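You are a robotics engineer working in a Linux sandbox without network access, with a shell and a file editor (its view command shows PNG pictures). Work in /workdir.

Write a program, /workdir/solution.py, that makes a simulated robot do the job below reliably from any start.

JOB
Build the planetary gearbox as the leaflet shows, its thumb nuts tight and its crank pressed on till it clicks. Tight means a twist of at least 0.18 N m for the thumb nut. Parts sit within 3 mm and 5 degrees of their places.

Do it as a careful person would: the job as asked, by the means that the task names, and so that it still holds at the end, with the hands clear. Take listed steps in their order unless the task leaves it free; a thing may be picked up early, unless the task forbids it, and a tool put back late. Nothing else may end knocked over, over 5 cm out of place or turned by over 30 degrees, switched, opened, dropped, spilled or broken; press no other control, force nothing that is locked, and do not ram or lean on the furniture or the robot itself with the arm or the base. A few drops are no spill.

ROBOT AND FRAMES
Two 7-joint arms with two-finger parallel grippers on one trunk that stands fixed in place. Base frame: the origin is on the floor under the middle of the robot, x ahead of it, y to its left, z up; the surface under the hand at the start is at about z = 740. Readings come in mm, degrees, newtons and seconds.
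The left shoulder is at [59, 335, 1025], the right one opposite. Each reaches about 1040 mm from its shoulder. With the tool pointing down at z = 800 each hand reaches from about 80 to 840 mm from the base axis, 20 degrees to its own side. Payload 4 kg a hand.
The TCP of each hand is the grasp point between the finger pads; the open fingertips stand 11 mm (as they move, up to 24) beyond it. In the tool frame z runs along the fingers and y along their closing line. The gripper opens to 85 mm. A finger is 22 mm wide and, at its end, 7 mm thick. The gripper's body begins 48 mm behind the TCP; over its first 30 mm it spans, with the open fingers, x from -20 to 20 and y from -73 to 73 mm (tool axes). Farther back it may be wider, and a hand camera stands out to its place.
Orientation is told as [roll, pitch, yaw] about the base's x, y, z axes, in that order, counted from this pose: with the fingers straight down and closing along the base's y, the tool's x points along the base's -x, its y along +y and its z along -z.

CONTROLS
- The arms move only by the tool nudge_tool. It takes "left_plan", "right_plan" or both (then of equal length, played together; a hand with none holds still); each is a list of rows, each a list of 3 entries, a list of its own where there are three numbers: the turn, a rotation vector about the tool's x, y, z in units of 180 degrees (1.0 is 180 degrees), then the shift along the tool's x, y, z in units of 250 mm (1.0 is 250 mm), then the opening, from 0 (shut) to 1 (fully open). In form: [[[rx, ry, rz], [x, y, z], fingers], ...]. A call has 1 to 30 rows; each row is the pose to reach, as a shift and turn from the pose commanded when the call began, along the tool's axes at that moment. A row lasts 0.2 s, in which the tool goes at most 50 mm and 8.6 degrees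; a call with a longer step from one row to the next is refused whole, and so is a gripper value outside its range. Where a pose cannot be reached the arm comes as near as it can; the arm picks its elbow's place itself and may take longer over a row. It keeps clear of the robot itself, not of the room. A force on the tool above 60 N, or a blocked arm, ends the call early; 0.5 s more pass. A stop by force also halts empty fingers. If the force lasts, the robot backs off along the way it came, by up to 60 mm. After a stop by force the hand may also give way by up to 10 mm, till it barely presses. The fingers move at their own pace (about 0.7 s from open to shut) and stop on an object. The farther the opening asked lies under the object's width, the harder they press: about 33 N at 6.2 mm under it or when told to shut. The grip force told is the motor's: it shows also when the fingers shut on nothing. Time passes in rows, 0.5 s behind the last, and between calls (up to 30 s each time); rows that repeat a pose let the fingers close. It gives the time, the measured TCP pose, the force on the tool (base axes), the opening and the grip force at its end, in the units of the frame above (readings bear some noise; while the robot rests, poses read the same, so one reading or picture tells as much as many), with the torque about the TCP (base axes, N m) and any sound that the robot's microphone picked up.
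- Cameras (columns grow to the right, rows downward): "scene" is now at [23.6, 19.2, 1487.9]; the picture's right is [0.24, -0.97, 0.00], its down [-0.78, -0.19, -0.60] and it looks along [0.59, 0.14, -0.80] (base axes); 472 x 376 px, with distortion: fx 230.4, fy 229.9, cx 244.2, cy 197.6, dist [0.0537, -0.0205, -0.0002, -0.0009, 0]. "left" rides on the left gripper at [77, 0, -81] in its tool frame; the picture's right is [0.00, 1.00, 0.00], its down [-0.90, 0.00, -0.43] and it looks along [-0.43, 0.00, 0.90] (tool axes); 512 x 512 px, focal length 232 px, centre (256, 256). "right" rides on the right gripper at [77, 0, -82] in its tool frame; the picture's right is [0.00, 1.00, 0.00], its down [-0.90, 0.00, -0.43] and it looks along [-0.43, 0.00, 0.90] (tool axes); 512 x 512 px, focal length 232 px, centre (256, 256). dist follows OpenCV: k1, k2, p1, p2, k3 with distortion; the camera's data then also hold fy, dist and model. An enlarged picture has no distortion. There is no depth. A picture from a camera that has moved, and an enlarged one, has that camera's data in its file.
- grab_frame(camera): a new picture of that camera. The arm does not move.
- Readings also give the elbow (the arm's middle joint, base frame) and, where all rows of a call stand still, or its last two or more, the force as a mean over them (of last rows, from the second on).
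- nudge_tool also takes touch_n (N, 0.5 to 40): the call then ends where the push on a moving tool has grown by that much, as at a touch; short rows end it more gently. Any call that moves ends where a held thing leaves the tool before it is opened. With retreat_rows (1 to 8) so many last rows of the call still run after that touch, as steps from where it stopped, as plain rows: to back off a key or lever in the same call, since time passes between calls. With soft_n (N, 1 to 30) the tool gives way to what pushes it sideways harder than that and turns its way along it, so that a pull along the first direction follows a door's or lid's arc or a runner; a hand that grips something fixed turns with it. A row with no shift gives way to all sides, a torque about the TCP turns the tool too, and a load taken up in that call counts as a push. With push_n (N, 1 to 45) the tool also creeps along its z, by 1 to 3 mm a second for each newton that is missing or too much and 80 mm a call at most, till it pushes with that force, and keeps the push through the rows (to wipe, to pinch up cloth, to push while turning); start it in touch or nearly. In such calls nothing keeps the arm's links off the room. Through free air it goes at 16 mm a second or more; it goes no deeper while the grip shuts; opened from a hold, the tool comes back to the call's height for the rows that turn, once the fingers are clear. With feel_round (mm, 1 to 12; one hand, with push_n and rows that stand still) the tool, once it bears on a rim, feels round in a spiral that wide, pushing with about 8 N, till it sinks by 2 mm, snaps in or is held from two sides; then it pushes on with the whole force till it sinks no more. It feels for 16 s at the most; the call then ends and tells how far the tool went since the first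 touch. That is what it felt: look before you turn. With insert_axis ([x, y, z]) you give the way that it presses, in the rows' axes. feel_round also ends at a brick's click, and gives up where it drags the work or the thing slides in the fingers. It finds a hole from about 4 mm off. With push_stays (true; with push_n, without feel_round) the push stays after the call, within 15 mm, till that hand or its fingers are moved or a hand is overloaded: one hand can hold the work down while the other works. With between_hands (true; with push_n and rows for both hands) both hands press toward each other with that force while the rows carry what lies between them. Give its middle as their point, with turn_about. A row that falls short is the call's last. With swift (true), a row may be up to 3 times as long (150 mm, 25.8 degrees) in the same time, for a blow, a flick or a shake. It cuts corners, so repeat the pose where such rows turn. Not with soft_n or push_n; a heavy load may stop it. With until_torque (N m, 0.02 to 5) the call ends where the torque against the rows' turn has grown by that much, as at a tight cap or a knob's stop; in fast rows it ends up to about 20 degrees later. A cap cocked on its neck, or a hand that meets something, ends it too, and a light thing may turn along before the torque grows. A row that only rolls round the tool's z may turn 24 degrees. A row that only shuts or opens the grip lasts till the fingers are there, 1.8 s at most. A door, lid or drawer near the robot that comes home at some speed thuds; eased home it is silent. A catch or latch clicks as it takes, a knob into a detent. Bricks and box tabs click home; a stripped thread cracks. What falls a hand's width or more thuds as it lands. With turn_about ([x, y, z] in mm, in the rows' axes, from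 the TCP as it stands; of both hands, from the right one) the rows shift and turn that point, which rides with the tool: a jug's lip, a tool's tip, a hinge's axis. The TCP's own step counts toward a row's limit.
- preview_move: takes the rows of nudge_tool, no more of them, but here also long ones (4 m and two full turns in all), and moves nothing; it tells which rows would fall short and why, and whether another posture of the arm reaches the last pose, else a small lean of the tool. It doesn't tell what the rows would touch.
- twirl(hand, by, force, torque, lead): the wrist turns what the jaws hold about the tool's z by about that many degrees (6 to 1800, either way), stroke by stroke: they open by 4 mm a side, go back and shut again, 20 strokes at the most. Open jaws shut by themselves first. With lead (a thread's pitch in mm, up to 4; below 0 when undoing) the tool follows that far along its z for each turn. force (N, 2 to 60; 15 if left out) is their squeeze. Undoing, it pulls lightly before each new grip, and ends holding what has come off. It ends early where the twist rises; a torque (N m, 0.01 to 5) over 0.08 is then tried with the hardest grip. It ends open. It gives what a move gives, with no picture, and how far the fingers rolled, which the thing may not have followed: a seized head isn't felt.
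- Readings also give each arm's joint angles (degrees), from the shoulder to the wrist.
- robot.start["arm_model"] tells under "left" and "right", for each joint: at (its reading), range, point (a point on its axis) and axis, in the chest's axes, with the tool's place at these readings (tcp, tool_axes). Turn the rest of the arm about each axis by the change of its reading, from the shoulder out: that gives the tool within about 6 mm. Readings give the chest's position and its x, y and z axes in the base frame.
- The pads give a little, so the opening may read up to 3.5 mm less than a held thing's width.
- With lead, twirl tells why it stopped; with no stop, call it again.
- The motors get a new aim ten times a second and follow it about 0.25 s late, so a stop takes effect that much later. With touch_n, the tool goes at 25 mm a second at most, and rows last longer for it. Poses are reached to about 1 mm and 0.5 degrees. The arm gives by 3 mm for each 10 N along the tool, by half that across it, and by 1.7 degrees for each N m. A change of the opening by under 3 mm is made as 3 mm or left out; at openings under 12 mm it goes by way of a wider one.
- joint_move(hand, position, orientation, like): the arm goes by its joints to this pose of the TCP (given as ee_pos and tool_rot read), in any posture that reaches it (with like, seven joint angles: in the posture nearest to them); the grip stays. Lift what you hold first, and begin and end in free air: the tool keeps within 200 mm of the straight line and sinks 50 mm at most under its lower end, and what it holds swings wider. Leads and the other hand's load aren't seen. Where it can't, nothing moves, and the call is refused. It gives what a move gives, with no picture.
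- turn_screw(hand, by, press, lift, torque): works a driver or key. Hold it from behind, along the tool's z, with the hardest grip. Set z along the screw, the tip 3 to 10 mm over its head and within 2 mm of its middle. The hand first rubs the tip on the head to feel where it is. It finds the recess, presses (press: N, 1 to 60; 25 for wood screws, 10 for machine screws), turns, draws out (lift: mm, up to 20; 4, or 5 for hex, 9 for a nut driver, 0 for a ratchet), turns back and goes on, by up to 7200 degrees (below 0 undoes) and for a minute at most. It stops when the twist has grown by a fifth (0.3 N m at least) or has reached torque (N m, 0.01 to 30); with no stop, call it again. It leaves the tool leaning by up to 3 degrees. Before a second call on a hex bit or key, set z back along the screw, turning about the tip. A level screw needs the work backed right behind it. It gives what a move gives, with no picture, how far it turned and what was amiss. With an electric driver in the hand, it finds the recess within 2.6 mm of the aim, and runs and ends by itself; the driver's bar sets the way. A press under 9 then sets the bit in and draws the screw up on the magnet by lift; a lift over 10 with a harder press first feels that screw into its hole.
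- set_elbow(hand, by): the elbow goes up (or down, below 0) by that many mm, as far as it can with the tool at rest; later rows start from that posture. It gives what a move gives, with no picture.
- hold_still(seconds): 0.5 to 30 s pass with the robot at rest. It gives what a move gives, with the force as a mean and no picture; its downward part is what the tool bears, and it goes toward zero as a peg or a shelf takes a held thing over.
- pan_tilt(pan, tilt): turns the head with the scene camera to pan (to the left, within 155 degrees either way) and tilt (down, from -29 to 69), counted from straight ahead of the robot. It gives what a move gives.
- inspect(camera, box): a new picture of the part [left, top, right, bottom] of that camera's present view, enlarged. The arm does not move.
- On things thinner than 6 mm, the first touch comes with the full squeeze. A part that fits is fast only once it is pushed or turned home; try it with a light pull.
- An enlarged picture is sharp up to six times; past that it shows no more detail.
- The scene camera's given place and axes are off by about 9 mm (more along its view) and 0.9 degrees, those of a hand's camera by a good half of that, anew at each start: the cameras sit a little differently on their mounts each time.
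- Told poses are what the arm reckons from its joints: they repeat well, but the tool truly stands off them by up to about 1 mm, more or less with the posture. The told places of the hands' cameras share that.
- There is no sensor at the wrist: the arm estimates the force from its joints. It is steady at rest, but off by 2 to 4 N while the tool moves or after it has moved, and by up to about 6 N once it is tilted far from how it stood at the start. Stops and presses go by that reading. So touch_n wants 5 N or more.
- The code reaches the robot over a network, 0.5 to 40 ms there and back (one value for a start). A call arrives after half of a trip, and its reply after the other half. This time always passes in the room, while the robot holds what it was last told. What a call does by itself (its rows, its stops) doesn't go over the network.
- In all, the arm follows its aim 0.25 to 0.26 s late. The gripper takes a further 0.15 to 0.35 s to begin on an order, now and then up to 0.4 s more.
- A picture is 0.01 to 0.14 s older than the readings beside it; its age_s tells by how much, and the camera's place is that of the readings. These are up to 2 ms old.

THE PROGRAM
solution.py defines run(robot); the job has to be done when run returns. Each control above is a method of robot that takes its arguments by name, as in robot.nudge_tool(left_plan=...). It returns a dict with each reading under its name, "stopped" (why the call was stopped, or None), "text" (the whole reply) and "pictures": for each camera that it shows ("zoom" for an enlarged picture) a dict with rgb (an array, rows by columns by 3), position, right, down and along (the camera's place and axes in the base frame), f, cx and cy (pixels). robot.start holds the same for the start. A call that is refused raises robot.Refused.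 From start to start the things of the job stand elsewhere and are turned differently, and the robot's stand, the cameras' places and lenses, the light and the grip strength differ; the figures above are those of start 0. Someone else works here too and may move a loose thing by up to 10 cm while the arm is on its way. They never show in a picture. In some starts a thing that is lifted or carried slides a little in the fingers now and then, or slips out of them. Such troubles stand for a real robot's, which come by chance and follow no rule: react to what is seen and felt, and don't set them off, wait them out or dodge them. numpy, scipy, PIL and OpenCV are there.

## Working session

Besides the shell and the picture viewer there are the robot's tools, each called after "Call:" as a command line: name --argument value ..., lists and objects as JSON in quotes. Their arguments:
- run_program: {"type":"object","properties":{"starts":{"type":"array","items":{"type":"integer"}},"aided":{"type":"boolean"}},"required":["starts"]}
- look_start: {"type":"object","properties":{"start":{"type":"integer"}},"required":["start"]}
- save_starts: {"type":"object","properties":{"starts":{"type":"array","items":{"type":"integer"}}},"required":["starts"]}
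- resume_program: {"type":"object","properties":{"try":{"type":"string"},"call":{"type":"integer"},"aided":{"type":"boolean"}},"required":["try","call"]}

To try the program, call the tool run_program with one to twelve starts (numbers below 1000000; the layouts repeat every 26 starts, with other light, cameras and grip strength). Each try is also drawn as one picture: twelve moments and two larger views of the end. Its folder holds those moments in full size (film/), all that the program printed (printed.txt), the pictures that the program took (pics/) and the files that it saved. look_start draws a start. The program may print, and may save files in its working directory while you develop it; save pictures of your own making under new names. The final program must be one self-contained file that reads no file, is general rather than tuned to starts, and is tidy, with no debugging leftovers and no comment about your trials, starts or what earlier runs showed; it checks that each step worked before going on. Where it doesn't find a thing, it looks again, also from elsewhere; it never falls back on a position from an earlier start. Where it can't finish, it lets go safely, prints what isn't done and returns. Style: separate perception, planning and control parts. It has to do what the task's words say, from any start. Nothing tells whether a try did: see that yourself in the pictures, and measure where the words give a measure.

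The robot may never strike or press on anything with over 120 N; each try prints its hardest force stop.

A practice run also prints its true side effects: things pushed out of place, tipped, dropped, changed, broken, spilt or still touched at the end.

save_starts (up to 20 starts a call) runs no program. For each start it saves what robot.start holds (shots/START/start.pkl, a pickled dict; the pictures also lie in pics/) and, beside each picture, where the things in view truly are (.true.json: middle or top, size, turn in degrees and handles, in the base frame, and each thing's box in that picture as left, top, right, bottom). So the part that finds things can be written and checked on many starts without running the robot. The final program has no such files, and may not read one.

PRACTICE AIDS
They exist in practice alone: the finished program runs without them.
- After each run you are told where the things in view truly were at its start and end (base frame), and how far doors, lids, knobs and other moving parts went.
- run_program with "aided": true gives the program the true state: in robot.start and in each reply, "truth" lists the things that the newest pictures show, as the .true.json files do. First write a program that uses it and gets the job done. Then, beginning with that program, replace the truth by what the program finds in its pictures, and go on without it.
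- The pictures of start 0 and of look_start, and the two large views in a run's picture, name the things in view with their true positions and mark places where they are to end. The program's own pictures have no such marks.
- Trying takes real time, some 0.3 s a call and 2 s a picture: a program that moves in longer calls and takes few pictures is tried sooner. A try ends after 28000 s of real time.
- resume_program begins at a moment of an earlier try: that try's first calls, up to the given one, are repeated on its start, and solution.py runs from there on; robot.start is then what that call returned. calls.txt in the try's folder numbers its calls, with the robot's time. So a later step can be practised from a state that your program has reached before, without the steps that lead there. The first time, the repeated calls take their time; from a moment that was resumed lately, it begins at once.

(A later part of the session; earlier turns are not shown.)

```bash
cd /workdir && cat src/a_head.py src/g_control.py src/e_stray.py
```

```text
"""Builds the planetary gearbox of the leaflet.

The file has five parts: geometry, the shapes of the kit, perception, planning and control;
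the job at the end ties them together. Lengths are in mm, angles in degrees, forces in N.
"""
import contextlib
import copy
import functools
import itertools
import math
import re

import cv2
import numpy as np
from scipy import ndimage, optimize
from scipy.spatial.transform import Rotation


# ======================================================================================
# Geometry
# ======================================================================================

TABLE_Z, TABLE_FAR = 740.0, 1000.0
UP = np.array([0.0, 0.0, 1.0])
TOOL_DOWN = np.diag([-1.0, 1.0, -1.0])


def turn(axis, angle):
    """Rotation matrix about an axis."""
    axis = np.asarray(axis, float)
    return Rotation.from_rotvec(axis / np.linalg.norm(axis) * angle, degrees=True).as_matrix()


def rotation_vector(matrix):
    return Rotation.from_matrix(matrix).as_rotvec(degrees=True)


def angle_between(a, b):
    """Angle of the turn that takes one rotation matrix to another."""
    return float(np.linalg.norm(rotation_vector(a.T @ b)))


def wrap(angle, period=360.0):
    return (angle + period / 2) % period - period / 2


def heading(angle):
    """Level unit vector at an angle from the x axis."""
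    return np.array([math.cos(math.radians(angle)), math.sin(math.radians(angle)), 0.0])


def bearing_of(vector):
    return math.degrees(math.atan2(vector[1], vector[0]))


def level_distance(a, b):
    return math.hypot(a[0] - b[0], a[1] - b[1])


class Pose:
    """A rigid placement: rotation matrix R and origin p."""

    def __init__(self, p=(0.0, 0.0, 0.0), R=None):
        self.p = np.array(p, float)
        self.R = np.eye(3) if R is None else np.array(R, float)

    @staticmethod
    def upright(p, yaw=0.0):
        return Pose(p, turn(UP, yaw))

    def __matmul__(self, other):
        return Pose(self.apply(other.p), self.R @ other.R)

    def apply(self, points):
        return np.asarray(points, float) @ self.R.T + self.p

    def local(self, points):
        return (np.asarray(points, float) - self.p) @ self.R

    def inverse(self):
        return Pose(-self.R.T @ self.p, self.R.T)

    def shifted(self, shift):
        return Pose(self.p + shift, self.R)

    def raised(self, height):
        return self.shifted(UP * height)

    def turned(self, rotation, about=None):
        about = self.p if about is None else np.asarray(about, float)
        return Pose(about + rotation @ (self.p - about), rotation @ self.R)

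    @property
    def yaw(self):
        return math.degrees(math.atan2(self.R[1, 0] - self.R[0, 1], self.R[0, 0] + self.R[1, 1]))

    @property
    def lean(self):
        """Angle of the z axis from the vertical."""
        return math.degrees(math.acos(np.clip(self.R[2, 2], -1, 1)))


def attitude(facing, tilt=(0.0, 0.0, 0.0)):
    """Tool axes with the camera's side facing one way, and the fingers tilted by a level rotation vector."""
    return Rotation.from_rotvec(tilt, degrees=True).as_matrix() @ turn(UP, facing + 180) @ TOOL_DOWN


def split_attitude(axes):
    """The facing and the tilt that attitude() takes to give these tool axes."""
    axis = np.cross(-UP, axes[:, 2])
    sine = np.linalg.norm(axis)
    tilt = axis / max(sine, 1e-9) * math.degrees(math.atan2(sine, -axes[2, 2]))
    return bearing_of(Rotation.from_rotvec(-tilt, degrees=True).apply(axes[:, 0])), tilt


def tilt_toward(direction, angle):
    """The tilt that swings the fingertips toward a direction."""
    return heading(direction - 90) * angle


def turn_to_vertical(direction):
    """The least turn that makes a direction point up."""
    axis = np.cross(direction, UP)
    sine = np.linalg.norm(axis)
    return Rotation.from_rotvec(axis / max(sine, 1e-9) * math.atan2(sine, direction[2])).as_matrix()


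def upright_axes(axes):
    """The nearest axes whose z is vertical."""
    return turn(UP, Pose(R=axes).yaw)


# ======================================================================================
# Control: one arm with its gripper and its camera
# ======================================================================================

class Setback(Exception):
    """Something did not go as planned, and can be tried again. The places tell where to look."""

    def __init__(self, message, *places):
        super().__init__(message)
        self.places = places


class Arm:
    FULL_OPENING = 85.0
    ELBOW_UP = [0, 20, 0, 90, 0, 70, 0]

    def __init__(self, robot, side):
        self.robot, self.side = robot, side
        self.sounds, self.missed, self.at_rest = [], [], True
        start = robot.start
        mounting, hinge = np.asarray(start["arm_model"][side]["point"])[:2]
        self.shoulder = start["chest position"] + np.r_[mounting[:2], hinge[2]] @ np.asarray(start["chest axes"])
        self.read(start)
        self.opening, self.load, self.held_width = self.width, None, 0.0
        self.lens = start["pictures"][side]
        axes = np.array([self.lens["right"], self.lens["down"], self.lens["along"]], float).T
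        self.mount = self.pose.inverse() @ Pose(self.lens["position"], Rotation.from_matrix(axes).as_matrix())
        aside = 50 * np.sign(self.shoulder[1])
        self.rest = Pose(self.shoulder + 340 * heading(aside), attitude(aside))

    def read(self, reply):
        turned = Rotation.from_euler("xyz", reply[self.side + "_tool_rot"], degrees=True).as_matrix()
        self.pose = Pose(reply[self.side + "_ee_pos"], turned @ TOOL_DOWN)
        self.width = float(reply[self.side + "_width"])
        self.reply = reply

    def call(self, control, **arguments):
        """Uses a control that moves or holds the arm; returns why it was stopped, or None."""
        try:
            self.read(getattr(self.robot, control)(**arguments))
        except self.robot.Refused as refusal:
            raise Setback(f"the {self.side} arm refused: {refusal}") from refusal
        self.sounds.append(str(self.reply.get("heard") or ""))
        self.at_rest = control == "hold_still"
        return self.reply["stopped"]

    def follow(self, poses, **options):
        """Goes through the poses, one a row, as far as the arm reaches; returns why it was stopped, or None."""
        fingers = min(self.opening / self.FULL_OPENING, 1.0)
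        while poses and self.is_at(poses[0], 50, 8.6):
            steps = (self.pose.inverse() @ pose for pose in poses[:30])
            rows = [[(rotation_vector(step.R) / 180).tolist(), (step.p / 250).tolist(), fingers]
                    for step in itertools.takewhile(lambda step: angle_between(step.R, np.eye(3)) < 170, steps)]
            if self.call("nudge_tool", **{self.side + "_plan": rows}, **options):
                return self.reply["stopped"]
            poses = poses[len(rows):]
        return None

    def move(self, *goals, step=44.0, **options):
        way = [self.pose]
        for goal in goals:
            way += straight_way(self, way[-1], goal, step)
        return self.follow(way[1:], **options)

    def go(self, goal, step=25.0):
        """Moves, and makes up what is left over: after a push, the arm's aim lies beyond where it stands."""
        for _ in range(4):
            if self.is_at(goal, 1.5, 0.8):
                break
            stopped = self.move(goal, step=step)
            if stopped:
                return stopped
        return None

    def feel_toward(self, goal, force=8.0):
        """Moves slowly; True if it ended at a touch. The tool is left barely pressing."""
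        if self.move(goal, step=2.2, touch_n=force):
            return True
        lag = self.pose.p - goal.p
        touched = np.linalg.norm(lag) > 2.0
        if touched:
            self.move(self.pose.shifted(0.8 * lag))
        return touched

    def push(self, force, **options):
        """Pushes along the fingers."""
        self.follow([self.pose] * 6, push_n=force, **options)

    def twirl(self, angle, torque):
        """Screws the held thing in, or out if the angle is below zero; returns the twist (N m) that stopped it, or 0."""
        stopped = self.call("twirl", hand=self.side, by=angle, lead=math.copysign(1.0, angle), torque=torque) or ""
        self.opening = self.width
        told = re.search(r"(\d+\.\d+) N m", stopped)
        if "nothing" in stopped:
            raise Setback("the fingers found nothing to turn", self.pose.p)
        return float(told[1]) if told else torque if "torque" in stopped else 0.0

    @property
    def lowest(self):
        """The height of the lowest point of the fingertips or of the load."""
        tips = self.pose.apply([[side, 0, fingertip(self.width)] for side in (-11, 11)])
        return float(np.vstack([tips, self.pose.apply(self.load.points) if self.load else tips])[:, 2].min())

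    def is_at(self, pose, distance=6.0, angle=2.5):
        return np.linalg.norm(self.pose.p - pose.p) < distance and angle_between(self.pose.R, pose.R) < angle

    @property
    def is_contorted(self):
        """Whether the elbow has wandered far from the top, or the wrist is bent over backward."""
        elbow, _ = elbow_and_wrist(self.shoulder, self.pose)
        return math.dist(elbow, self.reply[self.side + "_elbow"]) > 170 or self.reply[self.side + "_joint angles"][5] < 0

    def set_fingers(self, opening):
        self.opening = opening
        self.follow([self.pose] * 2)

    def unwind(self, pose):
        """Goes by the joints to a pose, in the posture with the elbow up and the wrist in mid-range."""
        angles = Rotation.from_matrix(pose.R @ TOOL_DOWN).as_euler("xyz", degrees=True)
        self.call("joint_move", hand=self.side, position=pose.p.tolist(), orientation=angles.tolist(), like=self.ELBOW_UP)

    @property
    def whole_view(self):
        return Picture(self.lens, self, self.pose, self.width)

    def picture(self, centre, side):
        """An enlarged picture of a square of the camera's view, taken once the arm has come to rest."""
        if not self.at_rest:
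            self.call("hold_still", seconds=1.0)
        size = self.whole_view.size
        side = round(np.clip(side, size[0] / 6 + 1, size[0]))
        left, top = np.clip(np.round(centre - side / 2), 0, size - side).astype(int).tolist()
        reply = self.robot.inspect(camera=self.side, box=[left, top, left + side, top + side])
        return Picture(reply["pictures"]["zoom"], self, self.pose, self.width)

    def picture_of(self, points, margin):
        """An enlarged picture that holds the points, with a margin in mm."""
        view = self.whole_view
        pixels = np.clip(view.project(points), 0, view.size)
        low, high = pixels.min(0), pixels.max(0)
        return self.picture((low + high) / 2, (high - low).max() + 2 * margin / view.pixel_size(points.mean(0)))

    def overview(self, point):
        """A wide picture of the table round a point, kept above the fingers as far as may be."""
        return Overview(self.picture(self.whole_view.project(point) - [0, 63], 300))


# ======================================================================================
# Perception: a part that has fallen on or against the gearbox, and may lie there any way
# ======================================================================================

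class OddEdges:
    """The edges of a picture that the known solids don't account for, as one distance map for each direction."""

    DIRECTIONS = 8

    def __init__(self, picture, solids):
        self.picture = picture
        smooth = cv2.GaussianBlur(np.sqrt(picture.rgb + np.float32(20)), (0, 0), 1.1)
        across, down = cv2.Sobel(smooth, -1, 1, 0), cv2.Sobel(smooth, -1, 0, 1)
        slopes = np.arctan2(2 * (across * down).sum(2), (across ** 2 - down ** 2).sum(2)) / 2
        edges = cv2.Canny((across * 100).astype(np.int16), (down * 100).astype(np.int16), 60, 110, L2gradient=True) > 0
        traces = [Trace(*solid, picture, [other for other in solids if other is not solid]) for solid in solids]
        pixels, normals = np.vstack([trace.pixels for trace in traces]), np.vstack([trace.normals for trace in traces])
        edges &= ~grown(finger_mask(picture), 3)
        self.gaps = []
        for angle in np.arange(self.DIRECTIONS) * math.pi / self.DIRECTIONS:
            known = np.zeros(edges.shape, bool)
            columns, rows = np.rint(pixels[np.abs(normals @ [math.cos(angle), math.sin(angle)]) > 0.7]).astype(int).T
            known[rows, columns] = True
            odd = edges & (np.abs(np.cos(slopes - angle)) > 0.92) & ~grown(known, 3)
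            gaps = cv2.distanceTransform((~odd).astype(np.uint8), cv2.DIST_L2, 3)
            self.gaps.append(np.pad(gaps, 1, constant_values=100))
        self.gaps = np.array(self.gaps)

    def nearness(self, points, directions, width):
        """From 0 to 1, how near (within width, in mm) edge samples lie to odd edges of their direction; in the camera's frame."""
        flat = points[..., :2] / points[..., 2:]
        along = directions[..., :2] - flat * directions[..., 2:]
        way = np.rint(np.arctan2(along[..., 0], -along[..., 1]) * (self.DIRECTIONS / math.pi)).astype(int) % self.DIRECTIONS
        pixels = np.clip(flat * self.picture.f + (self.picture.centre + 1.5).astype(np.float32), 0, self.picture.size[0] + 1).astype(int)
        return np.maximum(1 - self.gaps[way, pixels[..., 1], pixels[..., 0]] * points[..., 2] / (self.picture.f * width), 0)


class StraySearch:
    """Looks for a part round the gearbox: many random poses each climb to where their edges match, and the best stay."""

    ROUNDS = ((7.0, 4000, 25), (4.5, 1500, 60), (2.8, 500, 150), (1.5, 200, 200))

    def __init__(self, kind, pictures, solids):
        self.kind, self.pictures, self.solids = kind, pictures, solids
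        self.random = np.random.default_rng()
        self.maps = [OddEdges(picture, solids) for picture in pictures]
        self.sides = Rotation.random(260, self.random).apply(UP).astype(np.float32)
        shape, samples = kind.shape, []
        for side in self.sides:
            points, directions = shape.edges_seen_from(shape.middle + 200 * side)
            some = np.linspace(0, len(points) - 1, 56).astype(int)
            samples.append((points[some] - shape.middle, directions[some]))
        self.points, self.directions = np.array(samples, np.float32).swapaxes(0, 1)

    def scores(self, axes, middles, width):
        total = 0
        for odd in self.maps:
            camera = odd.picture.camera
            seen_axes, seen_middles = (axes.swapaxes(1, 2) @ camera.R).astype(np.float32), camera.local(middles).astype(np.float32)
            side = ((seen_axes @ -seen_middles[..., None])[..., 0] @ self.sides.T).argmax(1)
            total += odd.nearness(self.points[side] @ seen_axes + seen_middles[:, None], self.directions[side] @ seen_axes, width).mean(1)
        return total

    def guesses(self, centre, count):
        """Random poses: half of them flat on the table or the plate, and half anyhow."""
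        kind, random, half = self.kind, self.random, count // 2
        lying = Rotation.from_matrix([kind.tumbled(tumble, 0) for tumble in (0, *kind.tumbles)])
        flat = Rotation.from_euler("z", random.uniform(0, 360, (half, 1)), degrees=True) * lying[random.integers(len(lying), size=half)]
        axes = Rotation.concatenate([flat, Rotation.random(half, random)]).as_matrix()
        lowest = np.r_[random.choice([0, PLATE_TOP], half), random.uniform(0, 7, half) ** 2]
        heights = TABLE_Z + lowest - (axes[:, 2] @ (kind.shape.points[::9] - kind.shape.middle).T).min(1)
        return axes, np.c_[centre[:2] + random.uniform(-1, 1, (count, 2)) * (95 + kind.radius), heights]

    def varied(self, axes, middles, width):
        """The poses shaken a little: each about some point of the part, or about its axis."""
        shape, random, count = self.kind.shape, self.random, len(axes)
        spread = width * random.uniform(0.1, 0.7, (count, 1))
        turns = Rotation.from_rotvec(random.normal(size=(count, 3)) * spread / shape.radius).as_matrix()
        pivots = (axes @ (random.choice(shape.points, count) - shape.middle)[..., None])[..., 0]
        shifts = random.normal(size=(count, 3)) * spread * random.uniform(0, 0.9, (count, 1))
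        if self.kind.period:
            spun = random.random(count) < 0.15
            pivots[spun], shifts[spun] = -axes[spun] @ shape.middle, 0
            turns[spun] = Rotation.from_rotvec(axes[spun, :, 2] * random.normal(0, 0.6, (spun.sum(), 1))).as_matrix()
        return turns @ axes, middles + pivots - (turns @ pivots[..., None])[..., 0] + shifts

    def candidates(self, centre):
        """Unlike poses that match well, the best first."""
        batches = [self.guesses(centre, 5000) for _ in range(60)]
        scores = np.concatenate([self.scores(*batch, self.ROUNDS[0][0]) for batch in batches])
        axes, middles = (np.concatenate(part) for part in zip(*batches))
        for width, keep, climbs in self.ROUNDS:
            best = np.argsort(-scores)[:keep]
            axes, middles = axes[best], middles[best]
            scores = self.scores(axes, middles, width)
            for _ in range(climbs):
                new_axes, new_middles = self.varied(axes, middles, width)
                new_scores = self.scores(new_axes, new_middles, width)
                better = new_scores > scores
                axes[better], middles[better], scores[better] = new_axes[better], new_middles[better], new_scores[better]
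        best = np.argsort(-scores)
        axes, middles = axes[best], middles[best]
        chosen = []
        for R, middle in zip(axes, middles):
            if not any(math.dist(middle, other) < 4 and R[:, 2] @ other_R[:, 2] > 0.95 for other_R, other in chosen):
                chosen.append((R, middle))
                yield Pose(middle - R @ self.kind.shape.middle, R)

    def refined(self, pose):
        """A pose fitted to the pictures, and how much they speak for it; a part neither floats nor lies within another."""
        shape = self.kind.shape
        pose, _ = fit_pose(shape, pose, self.pictures, (2, 2, 2, 5, 5, 5), 1.6, self.solids)
        points = pose.apply(shape.points)
        room = min([points[:, 2].min() - TABLE_Z] + [other.distance(at.local(points)).min() for other, at in self.solids])
        return pose, sum(Trace.evidence(shape, pose, picture, self.solids) for picture in self.pictures) if -2 < room < 3.5 else 0.0

    def find(self, centre):
        """The part, or None. Either end of a bearing or a spacer may count as its top."""
        poses = itertools.islice(self.candidates(centre), 12)
        pose, evidence = max(map(self.refined, poses), key=lambda found: found[1])
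        if self.kind in (BEARING, SPACER) and pose.lean > 90:
            pose = pose @ Pose(UP * self.kind.height, turn((1, 0, 0), 180))
        return Thing(self.kind, pose) if evidence > 70 else None
```

```bash
cd /workdir && cat src/c_kit.py; cat dev/debug.py dev/x_stray.py dev/build.py
```

```text
# ======================================================================================
# The kit and the hand. Each part's origin is on its axis, at its underside.
# ======================================================================================

POST_ANGLES, POST_CIRCLE = (90, 210, 330), 62.0
PIN_ANGLES, PIN_CIRCLE = (30, 150, 270), 30.0
PLATE_TOP = 10.0
CRANK_ARM, CRANK_CAP = 36.0, 13.9


def tube(outer, inner, height, chamfer=0.5, lead_in=0.5, bottom=0.0):
    return [(inner + lead_in, bottom), (outer - chamfer, bottom), (outer, bottom + chamfer), (outer, height - chamfer),
            (outer - chamfer, height), (inner + lead_in, height), (inner, height - lead_in), (inner, bottom + lead_in)]


def pin(radius, bottom, top, tip):
    return [(0, bottom), (radius, bottom), (radius, top - 1.6), (tip, top), (0, top)]


def around(radius, angles):
    return [radius * heading(angle)[:2] for angle in angles]


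def gear_teeth(bottom, top):
    return Prism(toothed_outline([(12.1, 2.0), (13.4, 2.2), (15.0, 2.05), (17.2, 0.66)], 12), bottom, top)


def base_shape():
    corners = ((1, 1, 0), (-1, 1, 90), (-1, -1, 180), (1, -1, 270))
    plate = np.vstack([circle(12, 64 * x, 8 + 60 * y, start, start + 90, 7) for x, y, start in corners])
    shaft = [(0, PLATE_TOP), (5.9, PLATE_TOP), (5.9, 15.9), (5.0, 16.7), (3.9, 16.7), (3.9, 38.6), (2.7, 40.3), (0, 40.3)]
    posts = [Lathe(pin(2.85, PLATE_TOP, 64.2, 1.9), at) for at in around(POST_CIRCLE, POST_ANGLES)]
    return Shape([Prism(plate, 0, PLATE_TOP), Lathe(shaft), *posts], 0.8)


def bearing_shape():
    seals = [(circle(radius), z) for radius in (8.0, 12.17) for z in (0, 8)]
    return Shape([Lathe(tube(14, 6.1, 8))], 0.6, seals)


def carrier_shape():
    arm = np.vstack([[(10, -8.85)], circle(8.85, PIN_CIRCLE, 0, -90, 90, 9), [(10, 8.85)]])
    return Shape([Lathe([(6.7, 0), (18.7, 0), (18.7, 11), (6.7, 11)])]
                 + [Prism(turned_outline(arm, angle), 0, 10.6) for angle in PIN_ANGLES]
                 + [Lathe(pin(3.8, 10.6, 35, 2.65), at) for at in around(PIN_CIRCLE, PIN_ANGLES)], 0.8)


def bush_shape():
    return Shape([Lathe([(4.1, 0), (9, 0), (9, 1.2), (8.7, 1.5), (6, 1.5), (6, 21.2), (5.55, 21.7), (4.4, 21.7), (4.1, 21.3)])], 0.5)


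def planet_shape():
    return Shape([Lathe(tube(10.5, 6.15, 21.3)), gear_teeth(2.3, 10.1)], 0.6)


def sun_hexagon():
    return [Prism(circle(5.35, count=6), 39.9, 47.6), Prism(circle(4.15, count=6), 47.6, 49)]


def sun_shape():
    steps = [(0, 0), (11.2, 0), (11.2, 19), (9, 19), (9, 23.5), (5.7, 23.5), (5.7, 39.9), (0, 39.9)]
    return Shape([Lathe(steps), gear_teeth(4.1, 11.4), *sun_hexagon()], 0.6, clarity=0.76)


def ring_shape():
    gaps = turned_outline(toothed_outline([(42.6, 2.85), (47.8, 0.75)], 36), 5)
    lugs = [Lathe([(3.25, 0), (9, 0), (9, 26.9), (3.25, 26.9)], at) for at in around(POST_CIRCLE, POST_ANGLES)]
    return Shape([Prism(circle(55.1, count=180), 16, 26.9, [gaps]), *lugs], 1.2, clarity=0.76)


def spacer_shape():
    return Shape([Lathe(tube(7.5, 3.25, 12, lead_in=1.0))], 0.5)


def bridge_shape():
    arm = [(16, -7), (56, -7), (56, 7), (16, 7)]
    hub = [(7.1, 0), (19, 0), (19, 7.5), (15, 7.5), (14.2, 6.5), (14.2, 3), (7.1, 3)]
    return Shape([Lathe(hub)] + [Prism(turned_outline(arm, angle), 0, 7.2) for angle in POST_ANGLES]
                 + [Lathe([(3.3, 0), (9.5, 0), (9.5, 7.2), (3.3, 7.2)], at) for at in around(POST_CIRCLE, POST_ANGLES)], 1.0)


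def nut_shape():
    knurl = np.vstack([turned_outline([(13, 0), 11.9 * heading(7.5)[:2]], 15 * i) for i in range(24)])
    return Shape([Prism(knurl, 4.1, 14.5, [circle(3.3)]), Lathe([(3.3, 1), (4.3, 0), (7.1, 0), (7.5, 0.5), (7.5, 4.1), (3.3, 4.1)])], 0.6)


def crank_shape():
    arm = np.vstack([[(7, -6.2)], circle(6.2, CRANK_ARM, 0, -90, 90, 13), [(7, 6.2)]])
    hub = Prism(circle(9.9), 0, 11, [circle(6.3, count=6)])
    cap = Lathe([(0, 11), (9.9, 11), (9.9, CRANK_CAP), (0, CRANK_CAP)])
    handle = Lathe([(0, 9.8), (5.5, 9.8), (6.75, 12), (6.75, 29.6), (5.5, 31.8), (0, 31.8)], (CRANK_ARM, 0))
    return Shape([hub, cap, Prism(arm, 0, 9.8), handle], 0.6, [(circle(9.9), 10.8)], clarity=0.68)


class Grip:
    """A place to pinch a part: a point of it, how far the fingertips may pass that point, and the closing line.

    With no closing line given, any line across the part's axis will do.
    """

    def __init__(self, point, depth, width, closing=None):
        self.point, self.depth, self.width, self.closing = np.asarray(point, float), depth, width, closing


def arm_grips(angles, radius, height, depth, width, across=90):
    return [Grip(radius * heading(a) + height * UP, depth, width, heading(a + across)) for a in angles]


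def end_grip(length, depth):
    return Grip(UP * length / 2, depth, length, UP)


class Kind:
    """A kind of part.

    period: the turn after which it looks the same; None where it is round.
    tumbles: the turns about its x axis that lead from standing upright to its other ways of lying.
    droop: how far its x axis then slopes down.
    """

    def __init__(self, name, shape, colours, period, grips, tumbles=(), spare_grips=(), droop=0.0):
        self.name, self.shape, self.colours, self.period = name, shape, colours.split(), period
        self.grips, self.spare_grips, self.tumbles, self.droop = grips, list(spare_grips), tumbles, droop
        self.radius = float(np.hypot(*shape.points[:, :2].T).max())
        self.height = float(shape.points[:, 2].max())
        self.outline_turns = (period or 0) > 60

    def tumbled(self, tumble, yaw):
        """The part's axes in one of its ways of lying."""
        return turn(UP, yaw) @ turn((0, 1, 0), self.droop if tumble else 0) @ turn((1, 0, 0), tumble)

    def at_rest(self, axes):
        """The axes turned by the least that lets the part lie still on a level."""
        spins = range(0, 360, self.period) if self.outline_turns else [90 - bearing_of(axes[2])]
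        ups = [axes @ (self.tumbled(tumble, 0) @ turn(UP, spin))[2] for tumble in (0, *self.tumbles) for spin in spins]
        return turn_to_vertical(max(ups, key=lambda up: up[2])) @ axes

    def resting(self, axes, spot, level=TABLE_Z):
        """The pose with these axes in which the part lies on a level with its middle over a spot."""
        x, y = np.subtract(spot[:2], (axes @ self.shape.middle)[:2])
        return Pose([x, y, level - (self.shape.points @ axes[2]).min()], axes)


BASE = Kind("base", base_shape(), "grey", 360,
            [Grip((0, 0, 30), 10, 7.8)] + [Grip((*at, 61), 3, 5.7) for at in around(POST_CIRCLE, POST_ANGLES)])
BEARING = Kind("bearing", bearing_shape(), "blue", None, [Grip((0, 0, 5.8), 4, 28)], (90,), [end_grip(8, 5)])
CARRIER = Kind("carrier", carrier_shape(), "teal", 120, arm_grips(PIN_ANGLES, 29, 7, 5, 18), (-102.5, 180),
               [Grip((*at, 26), 6, 7.6) for at in around(PIN_CIRCLE, PIN_ANGLES)])
BUSH = Kind("bush", bush_shape(), "yellow", None, [Grip((0, 0, 16), 8, 12)], (98, 180),
            [Grip((0, 0, 0.7), 6, 18), end_grip(21.7, 4)])
PLANET = Kind("planet gear", planet_shape(), "orange", 30, [Grip((0, 0, 17.5), 4.5, 21)], (90, 124, 180),
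              [Grip((0, 0, 6.2), 6, 33.9), end_grip(21.3, 6)])
SUN = Kind("sun gear", sun_shape(), "yellow", 60, [Grip((0, 0, 33), 7, 11.8)], (108,), [Grip((0, 0, 7.7), 6, 33.9)])
RING = Kind("ring gear", ring_shape(), "white", 120, arm_grips(POST_ANGLES, 56.7, 23, 7, 28.6, across=0),
            spare_grips=arm_grips([post + side for post in POST_ANGLES for side in (-40, 40)], 48.5, 22, 5, 13.3, across=0))
SPACER = Kind("spacer", spacer_shape(), "steel white", None, [Grip((0, 0, 9), 6, 15)], (90,), [end_grip(12, 5)])
BRIDGE = Kind("bridge", bridge_shape(), "blue", 120, arm_grips(POST_ANGLES, 34, 5.2, 3.5, 14))
NUT = Kind("thumb nut", nut_shape(), "black", 15, [Grip((0, 0, 11), 6, 25.8)], (90, 180),
           [Grip((0, 0, 6.5), 5.5, 25.8), end_grip(14.5, 6)])
CRANK = Kind("crank", crank_shape(), "red", 360, [Grip((0, 0, 9), 6, 19.8, heading(90))], (90, -90),
             [Grip((CRANK_ARM, 0, 24), 5, 13.5), Grip((0, 0, 7), 7, 14, UP)], droop=5.0)
KINDS = (BASE, BEARING, CARRIER, BUSH, PLANET, SUN, RING, SPACER, BRIDGE, NUT, CRANK)
SUN_HEXAGON = Shape(sun_hexagon(), 0.3)

WRIST_LENGTH = 309.5


def rectangle(half_width, near, far):
    return [(-half_width, near), (half_width, near), (half_width, far), (-half_width, far)]


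FINGER = Shape([Prism(rectangle(11, 0, 7), -38, 0), Prism(rectangle(7.5, 7, 13.5), -40, -6),
                Prism(rectangle(15, 0, 33), -62, -40), Prism(rectangle(20, -8, 45), -80, -62)], 3.0)


def fingertip(opening):
    """How far the fingertips stand beyond the TCP."""
    return float(np.interp(opening, (20, 30, 40, 50, 70, 85), (24.1, 23.4, 22.4, 20.8, 16.0, 10.6)))


def finger_solids(tool, opening):
    return [(FINGER, tool @ Pose.upright([0, side * opening / 2, fingertip(opening)], 90 - 90 * side)) for side in (1, -1)]


def box_points(low, high, spacing):
    """Points on the faces of a box."""
    lines = [np.linspace(a, b, math.ceil((b - a) / spacing) + 1) for a, b in zip(low, high)]
    points = np.stack(np.meshgrid(*lines), -1).reshape(-1, 3)
    return points[((points == low) | (points == high)).any(1)]


@functools.cache
def hand_points(opening):
    """Points on the fingers, and on the rest of the hand and the wrist, in the tool's frame."""
    side, tip = opening / 2, fingertip(opening)
    finger = np.vstack([box_points((-11, side, tip - 38), (11, side + 7, tip), 3.0),
                        box_points((-7.5, side + 7, tip - 40), (7.5, side + 13.5, tip - 6), 4.0)])
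    knuckle = max(side + 33, 60 + opening / 4)
    body = [box_points((-14, -side - 33, tip - 62), (14, side + 33, tip - 42), 6.0),
            box_points((-19, -(side + 33 + knuckle) / 2, -62), (19, (side + 33 + knuckle) / 2, tip - 62), 8.0),
            box_points((-19, -min(knuckle, 75), -95), (19, min(knuckle, 75), -55), 8.0),
            box_points((-58, -17, -124), (-33, 17, -83), 9.0),
            box_points((65, -16, -118), (99, 16, -83), 9.0),
            box_points((35, -45, -175), (80, 45, -130), 12.0)]
    body += [np.c_[circle(40 if z > -160 else 48, count=20), np.full(20, z)] for z in range(-98, -360, -15)]
    body = np.vstack(body)
    between = (np.abs(body[:, 1]) < side - 3) & (body[:, 2] > -48)
    return np.vstack([finger, finger * [1, -1, 1]]), body[~between]


class Step:
    """One part of the leaflet, and its seat in the base's frame.

    entry: the height of its underside at which it meets the tip of its shaft, pin or post.
    short: how far above its seat the lowering ends, where a thread begins or the fingers can't follow.
    wiggle: how far it may be twisted either way if it sticks.
    """

    def __init__(self, label, kind, spot, height, entry, yaw=0.0, short=0.0, wiggle=0.0):
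        self.label, self.kind, self.short, self.wiggle = label, kind, short, wiggle
        self.seat, self.travel = Pose.upright([*spot, height], yaw), entry - height


def steps_at(kind, radius, angles, *heights, **options):
    return [Step(f"{kind.name} {number}", kind, spot, *heights, **options) for number, spot in enumerate(around(radius, angles), 1)]


AXIS = (0.0, 0.0)
LEAFLET = [
    Step("lower bearing", BEARING, AXIS, 10, 40),
    Step("carrier", CARRIER, AXIS, 11.5, 40, wiggle=3),
    *steps_at(BUSH, PIN_CIRCLE, PIN_ANGLES, 22.7, 46.5),
    *steps_at(PLANET, PIN_CIRCLE, PIN_ANGLES, 24.5, 46.5, yaw=15),
    Step("sun gear", SUN, AXIS, 22.7, 40, wiggle=4),
    Step("ring gear", RING, AXIS, 10, 64),
    *steps_at(SPACER, POST_CIRCLE, POST_ANGLES, 37, 64),
    Step("bridge", BRIDGE, AXIS, 49, 72),
    Step("upper bearing", BEARING, AXIS, 53, 72, short=2.2),
    *steps_at(NUT, POST_CIRCLE, POST_ANGLES, 57, 64, short=6.3),
    Step("crank", CRANK, AXIS, 62.6, 72, wiggle=12),
]
CRANK_HOME = 61.3


# ---------------- dev only ----------------
import pickle, time, traceback
np.set_printoptions(precision=2, suppress=True, linewidth=170)
LOG=open('log.txt','w'); REC=[]
def log(*a): print(*a,file=LOG); LOG.flush()
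def _pose(p): return f'{p.p.round(2)} yaw {p.yaw:.1f} lean {p.lean:.1f}'
def _wrap(obj,name,after):
    old=getattr(obj,name) if not isinstance(obj,dict) else obj[name]
    def new(*a,**k):
        r=old(*a,**k); after(r,*a,**k); return r
    if isinstance(obj,dict): obj[name]=new
    else: setattr(obj,name,new)
G=globals(); CALLS=[0]; STEP=['']
def _read(r,arm,reply):
    if reply.get('stopped') or 'sound' in reply.get('text','').lower():
        log('     stop',str(reply.get('stopped')).split(';')[0].replace('the force on the tool changed by as much as was asked','touch'),arm.pose.p,reply.get(arm.side+'_contact_force'),'w',arm.width,{k:v for k,v in reply.items() if 'sound' in k or 'heard' in k})
_wrap(Arm,'read',_read)
def _pic(p,arm,*a):
    p.number=len(REC)
    g=BUILDER[0].bench.gearbox
    REC.append(dict(step=STEP[0],side=arm.side,jpg=cv2.imencode('.png',p.rgb)[1],f=p.f,centre=p.centre,tool=(p.tool.p,p.tool.R),opening=p.opening,mount=(arm.mount.p,arm.mount.R),
        load=arm.load and (arm.load.kind.name,arm.load.pose.p,arm.load.pose.R),clock=arm.reply['clock'],
        gearbox=g and (g.pose.p,g.pose.R,[(s.label,t.pose.p,t.pose.R) for s,t in g.fitted.items()]),fits=[]))
_wrap(Arm,'picture',_pic)
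def _name(shape): return next((k.name for k in KINDS if k.shape is shape),'group')
QUIET=[0]
def _fit(r,shape,pose,pics,spread,*a,**k):
    if QUIET[0]: return
    REC[pics[0].number]['fits'].append((_name(shape),r[0].p,r[0].R,r[1]))
    log(f'   fit #{pics[0].number} {_name(shape)} {_pose(r[0])} sup {r[1]:.2f} d {(r[0].p-pose.p).round(2)} {rotation_vector(r[0].R@pose.R.T).round(1)}')
_wrap(G,'fit_pose',_fit)
_ti=Bench.take_in
def take_in(self,views):
    QUIET[0]=1; _ti(self,views); QUIET[0]=0
    log('  bench:','; '.join(f'{t.kind.name} {t.middle[0]:.0f},{t.middle[1]:.0f} l{t.pose.lean:.0f} r{t.rating:.2f}' for t in sorted(self.everything,key=lambda t:t.kind.name)))
Bench.take_in=take_in
_wrap(G,'calibrate_mount',lambda r,arm,s,h: log('  cal',arm.side,len(s),r[0].p-arm.mount.p,rotation_vector(arm.mount.R.T@r[0].R),'miss',round(r[1],2)))
def _before(cls,name,f):
    old=getattr(cls,name)
    def new(*a,**k): f(*a,**k); return old(*a,**k)
    setattr(cls,name,new)
import zlib,base64
RESUME=None
def _lean(d): return {k:({c:{a:b for a,b in p.items() if a!='rgb'}|{'rgb':np.zeros(p['rgb'].shape,np.uint8)} for c,p in v.items()} if k=='pictures' else v) for k,v in d.items()}
def save_state(b):
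    g=b.bench.gearbox
    st=dict(call=CALLS[0],start=_lean(b.robot.start),step=STEP[0],working=b.working.side,
      arms=[(a.mount.p,a.mount.R,a.opening,_lean(a.reply)) for a in b.arms],
      things=[(t.kind.name,t.pose.p,t.pose.R,t.rating) for t in b.bench.things],
      gearbox=(g.pose.p,g.pose.R,[(s.label,t.pose.p,t.pose.R) for s,t in g.fitted.items()]),map=(b.bench.obstacles.free_from,b.bench.obstacles.seen))
    open(f'state_{CALLS[0]}.pkz','wb').write(zlib.compress(pickle.dumps(st)))
def load_state(b,st):
    KN={k.name:k for k in KINDS}; SN={s.label:s for s in LEAFLET}
    for a,(p,R,o,r) in zip(b.arms,st['arms']): a.mount=Pose(p,R); a.opening=o; a.read(r)
    b.working=getattr(b,st['working'])
    b.bench.things=[Thing(KN[n],Pose(p,R),r) for n,p,R,r in st['things']]
    g=b.bench.gearbox=Gearbox(Pose(*st['gearbox'][:2]))
    for l,p,R in st['gearbox'][2]: g.put(SN[l],Pose(p,R))
    b.bench.obstacles.free_from,b.bench.obstacles.seen=st['map']
class Counting:
    def __init__(s,robot): s._r=robot; s.start=robot.start; s.Refused=robot.Refused; s.last=None
    def __getattr__(s,n):
        f=getattr(s._r,n)
        def call(**k):
            CALLS[0]+=1; s.last=f(**k)
            if n=='twirl' or 'feel_round' in k or 'push_n' in k or 'until_torque' in k or any('sound' in x or 'heard' in x for x in s.last):
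                log('     >',n,{a:b for a,b in k.items() if 'plan' not in a},{a:b for a,b in s.last.items() if not a.startswith(('left_','right_','chest','head','text','pictures','truth','left j','right j'))},
                    s.last['left_ee_pos'],s.last['left_contact_force'],s.last['left_torque'],s.last['left_width'])
            return s.last
        return call
def _step(b,step,*a,**k):
    STEP[0]=step.label; log('STEP',step.label,'call',CALLS[0],'clock',b.left.reply['clock'],'cpu',round(time.process_time()))
    if not (b.left.load or b.right.load): save_state(b)
_before(Builder,'fit',_step)
_before(Builder,'take',lambda b,arm,t,g: log(f'  take {arm.side} {t.kind.name} {_pose(t.pose)} tilt {180-(t.pose@g.tool).lean:.0f} wrist',np.round(wrist_state(arm.shoulder,t.pose@g.tool))))
_before(Builder,'set_down',lambda b,arm,p: log(f'  set down {_pose(p)} wrist',np.round(wrist_state(arm.shoulder,p@arm.load.pose.inverse()))))
_wrap(Arm,'set_fingers',lambda r,arm,o: log(f'     fingers {o:.0f} -> {arm.width} at {arm.pose.p} force',arm.reply[arm.side+'_contact_force']))
def _follow(r,arm,poses,**k):
    miss=arm.pose.p-poses[-1].p
    if np.linalg.norm(miss)>2.2 and not r and (k or len(poses)<4): log('     miss',miss,'rows',len(poses),k,'force',arm.reply[arm.side+'_contact_force'],'t',arm.reply['clock'])
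    if not r and not k and not arm.is_at(poses[-1],7,3): log('     SHORT',miss,round(angle_between(arm.pose.R,poses[-1].R)),'rows',len(poses),'J',arm.reply[arm.side+'_joint angles'],'elbow',arm.reply[arm.side+'_elbow'],'wrist',np.round(wrist_state(arm.shoulder,poses[-1])),{a:b for a,b in arm.reply.items() if not a.startswith(('left_','right_','chest','head','text','pictures','truth','clock','stopped'))})
_wrap(Arm,'follow',_follow)
BUILDER=[None]
def _init(r,b,robot): BUILDER[0]=b; b.robot=robot
_wrap(Builder,'__init__',_init)
def _quiet(name,show):
    old=G[name]
    def new(kind,pose,*a,**k):
        q=QUIET[0]; QUIET[0]=1; r=old(kind,pose,*a,**k); QUIET[0]=q
        p=next(x for x in a if isinstance(x,Picture)); REC[p.number]['fits'].append((kind.name,r[0].p,r[0].R,r[1]))
        log(f'   {show} #{p.number} {kind.name} sup {r[1]:.2f} d {(r[0].p-pose.p).round(2)} {rotation_vector(r[0].R@pose.R.T).round(1)}'); return r
    G[name]=new
_quiet('fit_held','held'); _quiet('fit_on_pin','onpin')
_wrap(Builder,'lower',lambda r,b,step,tool: log('   lowered',r,(b.left.pose.p-tool.p),b.left.reply['left_contact_force']))
_print=print
def print(*a,**k):
    if 'file' not in k: _print('!!',*a,file=LOG); LOG.flush()
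    _print(*a,**k)
_run=run
def run(robot):
    robot=Counting(robot)
    if RESUME:
        st=pickle.loads(zlib.decompress(base64.b64decode(RESUME))); robot.start=st['start']; CALLS[0]=st['call']
        Builder.survey=lambda b: load_state(b,st)
    try: _run(robot)
    except Exception: print(traceback.format_exc()[-1200:])
    finally:
        pickle.dump(REC,open('rec.pkl','wb')); log('END cpu',round(time.process_time())); LOG.close()
def drop_on(b,kind,rng,speed):
    arm=b.left; g=b.bench.gearbox
    step=next(s for s in LEAFLET if s.kind is kind and s not in g.fitted)
    thing,grasp=b.make_ready(step); b.take(arm,thing,grasp)
    pose,_=best_seating(b.bench,arm,grasp,step,g.seat_for(step))
    tool=hover_for(pose@grasp.tool,pose.p[2])
    d=heading(rng.uniform(0,360)); at=tool.shifted(-d*rng.uniform(0,55)*(speed>0))
    a=at.shifted(-d*speed*4.5); b.travel(arm,a)
    rows=[[[0,0,0],((a.R.T@(d*speed*(i+1)))/250).tolist(),0.0 if i<3 else (grasp.width+14)/85] for i in range(7)]
    arm.call('nudge_tool',left_plan=rows); arm.load=None; arm.opening=arm.width
def shoot(b,kind):
    arm=b.left; g=b.bench.gearbox; arm.opening=85; STEP[0]='stray '+kind.name
    for view in plan_close_views(b.bench,arm,g.pose.p):
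        b.travel(arm,view)
        p=arm.picture_of(g.points,25)
        t=b.robot.last.get('truth') or []
        REC[p.number]['truth']=[x for x in t if level_distance(x['centre'],g.pose.p)<190]
    log('SHOT',kind.name,p.number)
def build(b):
    b.survey(); rng=np.random.default_rng(CALLS[0]); g=b.bench.gearbox
    todo=[s.kind for s in LEAFLET if s not in g.fitted]
    plan={CARRIER:[BEARING,BUSH,BUSH,CARRIER],PLANET:[PLANET,PLANET,SUN,RING],SPACER:[SPACER,SPACER,SPACER,BRIDGE],BEARING:[BEARING,NUT,NUT,NUT,CRANK]}[todo[0]]
    for kind in plan:
        try:
            drop_on(b,kind,rng,18); shoot(b,kind)
        except Setback as e:
            print('SETBACK',e)
            for arm in b.arms: b.free_hand(arm)
            if e.places: b.bench.take_in(b.look_over(e.places))
Builder.build=build
"""build.py [debug [x=EXPERIMENT.py] [RUN CALL]]"""
import sys,glob,base64,zlib
src=''.join(open(f).read().rstrip('\n')+'\n' for f in sorted(glob.glob('/workdir/src/*.py')))
args=sys.argv[1:]
if args:
    src+=open('/workdir/dev/debug.py').read()
    rest=[a for a in args[1:] if not a.startswith('x=')]
    if rest:
        d=sorted(glob.glob(f'/workdir/runs/{rest[0]}*'))[0]
        src+='\nRESUME=%r\n'%base64.b64encode(open(f'{d}/state_{rest[1]}.pkz','rb').read())
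    for a in args:
        if a.startswith('x='): src+='\n'+open('/workdir/dev/'+a[2:]).read()
open('/workdir/solution.py','w').write(src)
```

```bash
cd /workdir && python3 dev/build.py debug 024_start10 722 && ls runs/024_start10 | tr '\n' ' '; ls runs/024_start27 | tr '\n' ' '; cat dev/sum.py dev/x_drop.py dev/x_once.py
```

```text
calls.txt film film.png log.txt pics printed.txt rec.pkl solution.py state_107.pkz state_133.pkz state_155.pkz state_177.pkz state_218.pkz state_233.pkz state_257.pkz state_279.pkz state_323.pkz state_336.pkz state_375.pkz state_396.pkz state_437.pkz state_478.pkz state_519.pkz state_541.pkz state_583.pkz state_634.pkz state_679.pkz state_722.pkz state_757.pkz state_84.pkz calls.txt film film.png log.txt pics printed.txt rec.pkl solution.py state_105.pkz state_1059.pkz state_1129.pkz state_1206.pkz state_127.pkz state_1286.pkz state_149.pkz state_170.pkz state_199.pkz state_221.pkz state_263.pkz state_305.pkz state_346.pkz state_361.pkz state_383.pkz state_405.pkz state_427.pkz state_464.pkz state_507.pkz state_529.pkz state_577.pkz state_602.pkz state_626.pkz state_652.pkz state_758.pkz state_81.pkz state_833.pkz state_908.pkz state_983.pkz """sum.py RUN : one line per step"""
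import sys,glob,re
for d in sorted(glob.glob(f'/workdir/runs/{sys.argv[1]}*')):
    print('==',d.split('/')[-1]); out=''
    for l in open(d+'/log.txt'):
        l=l.rstrip()
        if l.startswith('STEP'):
            if out: print(out)
            m=re.match(r'STEP (.*) call (\d+)',l); out=f'{m[1].replace(" gear","").replace("thumb ","")} @{m[2]}:'; inl=0
        elif l.startswith('  take'): m=re.search(r'take (\w).*tilt (\d+)',l); out+=f' T{m[1]}{m[2] if m[2]!="0" else ""}'
        elif l.startswith('  set down'): out+=' D'
        elif l.startswith('   held'):
            m=re.search(r'sup ([\d.]+) d \[(.*?)\] \[(.*?)\]',l); dd=max(abs(float(x)) for x in m[2].split())
            if dd>1.2 or float(m[1])<.6: out+=f' h({m[1]} {dd:.1f})'
        elif l.startswith('     stop') and 'touch' in l: out+='.'
        elif 'feel_round' in l: out+=' FR'
        elif l.startswith('   lowered'): m=re.search(r'lowered (\w)\w+ \[(.*?)\]',l); v=[float(x) for x in m[2].split()]; out+=f' L{m[1]}{v[2]:.1f}'
        elif l.startswith('   onpin'): m=re.search(r'sup ([\d.]+) d \[(.*?)\]',l); out+=f' on({m[1]} {float(m[2].split()[2]):.1f})'
        elif l.startswith('!!'): out+=' '+l.split(': ',1)[-1].join('<>')[:90]
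        elif 'twirl' in l: m=re.search(r"'stopped': (\S+).*rolled': ([-\d.]+)",l); out+=f' {float(m[2]):.0f}{"" if m[1].startswith("None") else "!"}'
        elif "'heard'" in l and l.startswith('     >'): out+=' '+re.search(r"'heard': '(.*?)'",l)[1].upper()
    print(out)
def _truth(b,near):
    t=b.robot.last.get('truth') or []
    t=t['things'] if isinstance(t,dict) else t
    return [(x['name'],x['centre'],x.get('tilt')) for x in t if level_distance(x['centre'],near)<120]
def drop(b,thing,speed,rng,tilt=0):
    B=b.bench
    arm,grasp=fetching_grasps(B,b.arms,thing)[0]
    b.take(arm,thing,grasp)
    spots=[np.array([x,y,740.]) for x in range(420,640,20) for y in range(-140,560,20) if level_distance((x,y),arm.shoulder)<640 and y*np.sign(arm.shoulder[1])>-60]
    def free(s): return min([level_distance(s,t.middle)-t.kind.radius for t in B.everything]+[B.obstacles.room(s[None]+[0,0,5])])
    s=max(spots,key=free); d=heading(rng.uniform(0,360))
    R=attitude(bearing_of(s-arm.shoulder),tilt_toward(bearing_of(s-arm.shoulder)+rng.choice([0,90,-90]),tilt))
    mid=Pose(s+[0,0,arm.pose.p[2]-740],R); a=mid.shifted(-d*speed*4.5)
    b.travel(arm,a)
    rows=[[[0,0,0],((a.R.T@(d*speed*(i+1)))/250).tolist(),0.0 if i<3 else (grasp.width+14)/85] for i in range(8)]
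    arm.call('nudge_tool',**{arm.side+'_plan':rows}); arm.load=None; arm.opening=arm.width
    B.take_in(b.look_over([s]))
    found=[t for t in B.things if t.kind is thing.kind and level_distance(t.middle,s)<200]
    found=min(found,key=lambda t:level_distance(t.middle,s),default=None)
    print('DROP',thing.kind.name,'v',speed*5,'tilt',tilt,'at',s[:2],'found',found and (found.middle.round(),round(found.pose.lean),round(found.rating,2)),'truth',_truth(b,s))
    return found,s
def right(b,found,s):
    for k in range(5):
        if not found or found.pose.lean<10: break
        kind=found.kind
        try:
            if not b.fetch(found): print('  no way'); return
            s=b.bench.things[-1].middle
        except Setback as e:
            print('  setback',e)
            for arm in b.arms: b.free_hand(arm)
        b.bench.take_in(b.look_over([s]))
        found=min([t for t in b.bench.things if t.kind is kind],key=lambda t:level_distance(t.middle,s),default=None)
        print('  now',found and (found.middle.round(),round(found.pose.lean),round(found.rating,2)),_truth(b,s))
def build(b):
    b.survey(); rng=np.random.default_rng(1)
    for speed,tilt in PLAN:
      for kind in KINDS_X:
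        try:
            things=[t for t in b.bench.loose(kind) if t.rating>.45 and t.pose.lean<10]
            if not things: continue
            thing=min(things,key=lambda t:t.middle[0])
            right(b,*drop(b,thing,speed,rng,tilt))
        except Setback as e:
            print('SETBACK',e)
            for arm in b.arms: b.free_hand(arm)
            if e.places: b.bench.take_in(b.look_over(e.places))
Builder.build=build
PLAN=[(18,0),(45,0),(18,40)]; KINDS_X=(BEARING,PLANET,SUN,NUT,SPACER,BUSH)
ATTEMPTS=2
Builder.withdraw=lambda b: None
```

Call:
resume_program --try "024_start10" --call 722

```text
start 10: the program ran to its end; ended at 2066 s after 78 calls; force stops 0; side effects: none; picture: runs/032_start10/film.png
truly, at the start (base frame, mm): gearbox base middle [457.0, 54.0, 772.0], turned -174.0 degrees; large bearing middle [376.0, -132.0, 744.0], turned -100.0 degrees; large bearing middle [708.0, -227.0, 744.0], turned -90.0 degrees; planet carrier middle [774.0, 391.0, 758.0], turned 56.0 degrees; planet gear middle [628.0, -202.0, 750.0], turned -13.0 degrees; brass bush middle [635.0, 60.0, 751.0], turned -129.0 degrees; planet gear middle [548.0, -162.0, 750.0], turned 128.0 degrees; brass bush middle [676.0, 58.0, 751.0], turned 98.0 degrees; planet gear middle [621.0, -47.0, 750.0], turned 136.0 degrees; sun gear middle [915.0, -219.0, 764.0], turned -29.0 degrees; ring gear middle [491.0, 278.0, 754.0], turned 46.0 degrees; spacer middle [655.0, -287.0, 746.0], turned -106.0 degrees; spacer middle [794.0, -219.0, 746.0], turned -60.0 degrees; spacer middle [553.0, -224.0, 746.0], turned 157.0 degrees; top bridge middle [688.0, 183.0, 744.0], turned -68.0 degrees; thumb nut middle [768.0, -139.0, 747.0], turned -174.0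 degrees
truly, at the end (base frame, mm): gearbox base middle [458.0, 54.0, 772.0], turned -177.0 degrees; large bearing middle [458.0, 62.0, 797.0], turned -41.0 degrees; planet carrier middle [452.0, 57.0, 769.0], turned -57.0 degrees; brass bush middle [457.0, 91.0, 774.0], turned 114.0 degrees; planet gear middle [457.0, 92.0, 775.0], turned 17.0 degrees; brass bush middle [433.0, 45.0, 774.0], turned -127.0 degrees; planet gear middle [485.0, 48.0, 775.0], turned 137.0 degrees; brass bush middle [485.0, 48.0, 774.0], turned 82.0 degrees; planet gear middle [433.0, 46.0, 775.0], turned -163.0 degrees; sun gear middle [458.0, 62.0, 787.0], turned -57.0 degrees; ring gear middle [451.0, 66.0, 763.0], turned 63.0 degrees; spacer middle [511.0, 95.0, 783.0], turned -29.0 degrees; spacer middle [404.0, 90.0, 783.0], turned 47.0 degrees; spacer middle [461.0, 0.0, 783.0], turned -140.0 degrees; top bridge middle [472.0, 70.0, 793.0], turned -58.0 degrees; thumb nut middle [510.0, 95.0, 804.0], turned -178.0 degrees
The gearbox is built.
```

```bash
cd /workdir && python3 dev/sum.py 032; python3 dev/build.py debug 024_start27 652
```

```text
== 032_start10
crank @722: Tr D. Tl45 D h(0.93 1.5). Tl LT0.6 on(0.77 0.8). SNAP <!! The gearbox is built.>
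```

Call:
resume_program --try "024_start27" --call 652

```text
start 27: the program ran to its end; ended at 1560 s after 68 calls; force stops 0; side effects: none; picture: runs/033_start27/film.png
truly, at the start (base frame, mm): gearbox base middle [477.0, 76.0, 772.0], turned -4.0 degrees; large bearing middle [645.0, 114.0, 744.0], turned 158.0 degrees; large bearing middle [765.0, -22.0, 744.0], turned -170.0 degrees; planet carrier middle [650.0, 414.0, 758.0], turned -3.0 degrees; brass bush middle [369.0, -237.0, 751.0], turned 5.0 degrees; planet gear middle [782.0, -165.0, 750.0], turned -6.0 degrees; brass bush middle [615.0, 164.0, 751.0], turned 165.0 degrees; planet gear middle [669.0, -296.0, 750.0], turned -87.0 degrees; brass bush middle [611.0, 65.0, 751.0], turned -54.0 degrees; planet gear middle [557.0, -222.0, 750.0], turned 28.0 degrees; sun gear middle [698.0, -129.0, 764.0], turned 104.0 degrees; ring gear middle [567.0, 276.0, 754.0], turned -73.0 degrees; spacer middle [487.0, -70.0, 746.0], turned 41.0 degrees; spacer middle [614.0, -159.0, 746.0], turned 116.0 degrees; spacer middle [743.0, 131.0, 746.0], turned 88.0 degrees; top bridge middle [726.0, 273.0, 744.0], turned -83.0 degrees
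truly, at the end (base frame, mm): gearbox base middle [478.0, 77.0, 772.0], turned -4.0 degrees; large bearing middle [477.0, 69.0, 797.0], turned -125.0 degrees; planet carrier middle [476.0, 62.0, 769.0], turned -4.0 degrees; brass bush middle [475.0, 40.0, 774.0], turned 31.0 degrees; planet gear middle [475.0, 39.0, 775.0], turned -19.0 degrees; brass bush middle [504.0, 82.0, 774.0], turned 162.0 degrees; planet gear middle [452.0, 86.0, 775.0], turned -48.0 degrees; brass bush middle [452.0, 86.0, 774.0], turned -58.0 degrees; planet gear middle [504.0, 82.0, 775.0], turned 132.0 degrees; sun gear middle [477.0, 69.0, 787.0], turned 176.0 degrees; ring gear middle [484.0, 65.0, 764.0], turned -124.0 degrees; spacer middle [481.0, 131.0, 783.0], turned 51.0 degrees; spacer middle [529.0, 35.0, 783.0], turned 173.0 degrees; spacer middle [421.0, 42.0, 783.0], turned 70.0 degrees; top bridge middle [478.0, 85.0, 793.0], turned -3.0 degrees; thumb nut middle [629.0, 7.0, 747.0], turned -144.0 degrees
The gearbox is built.
```

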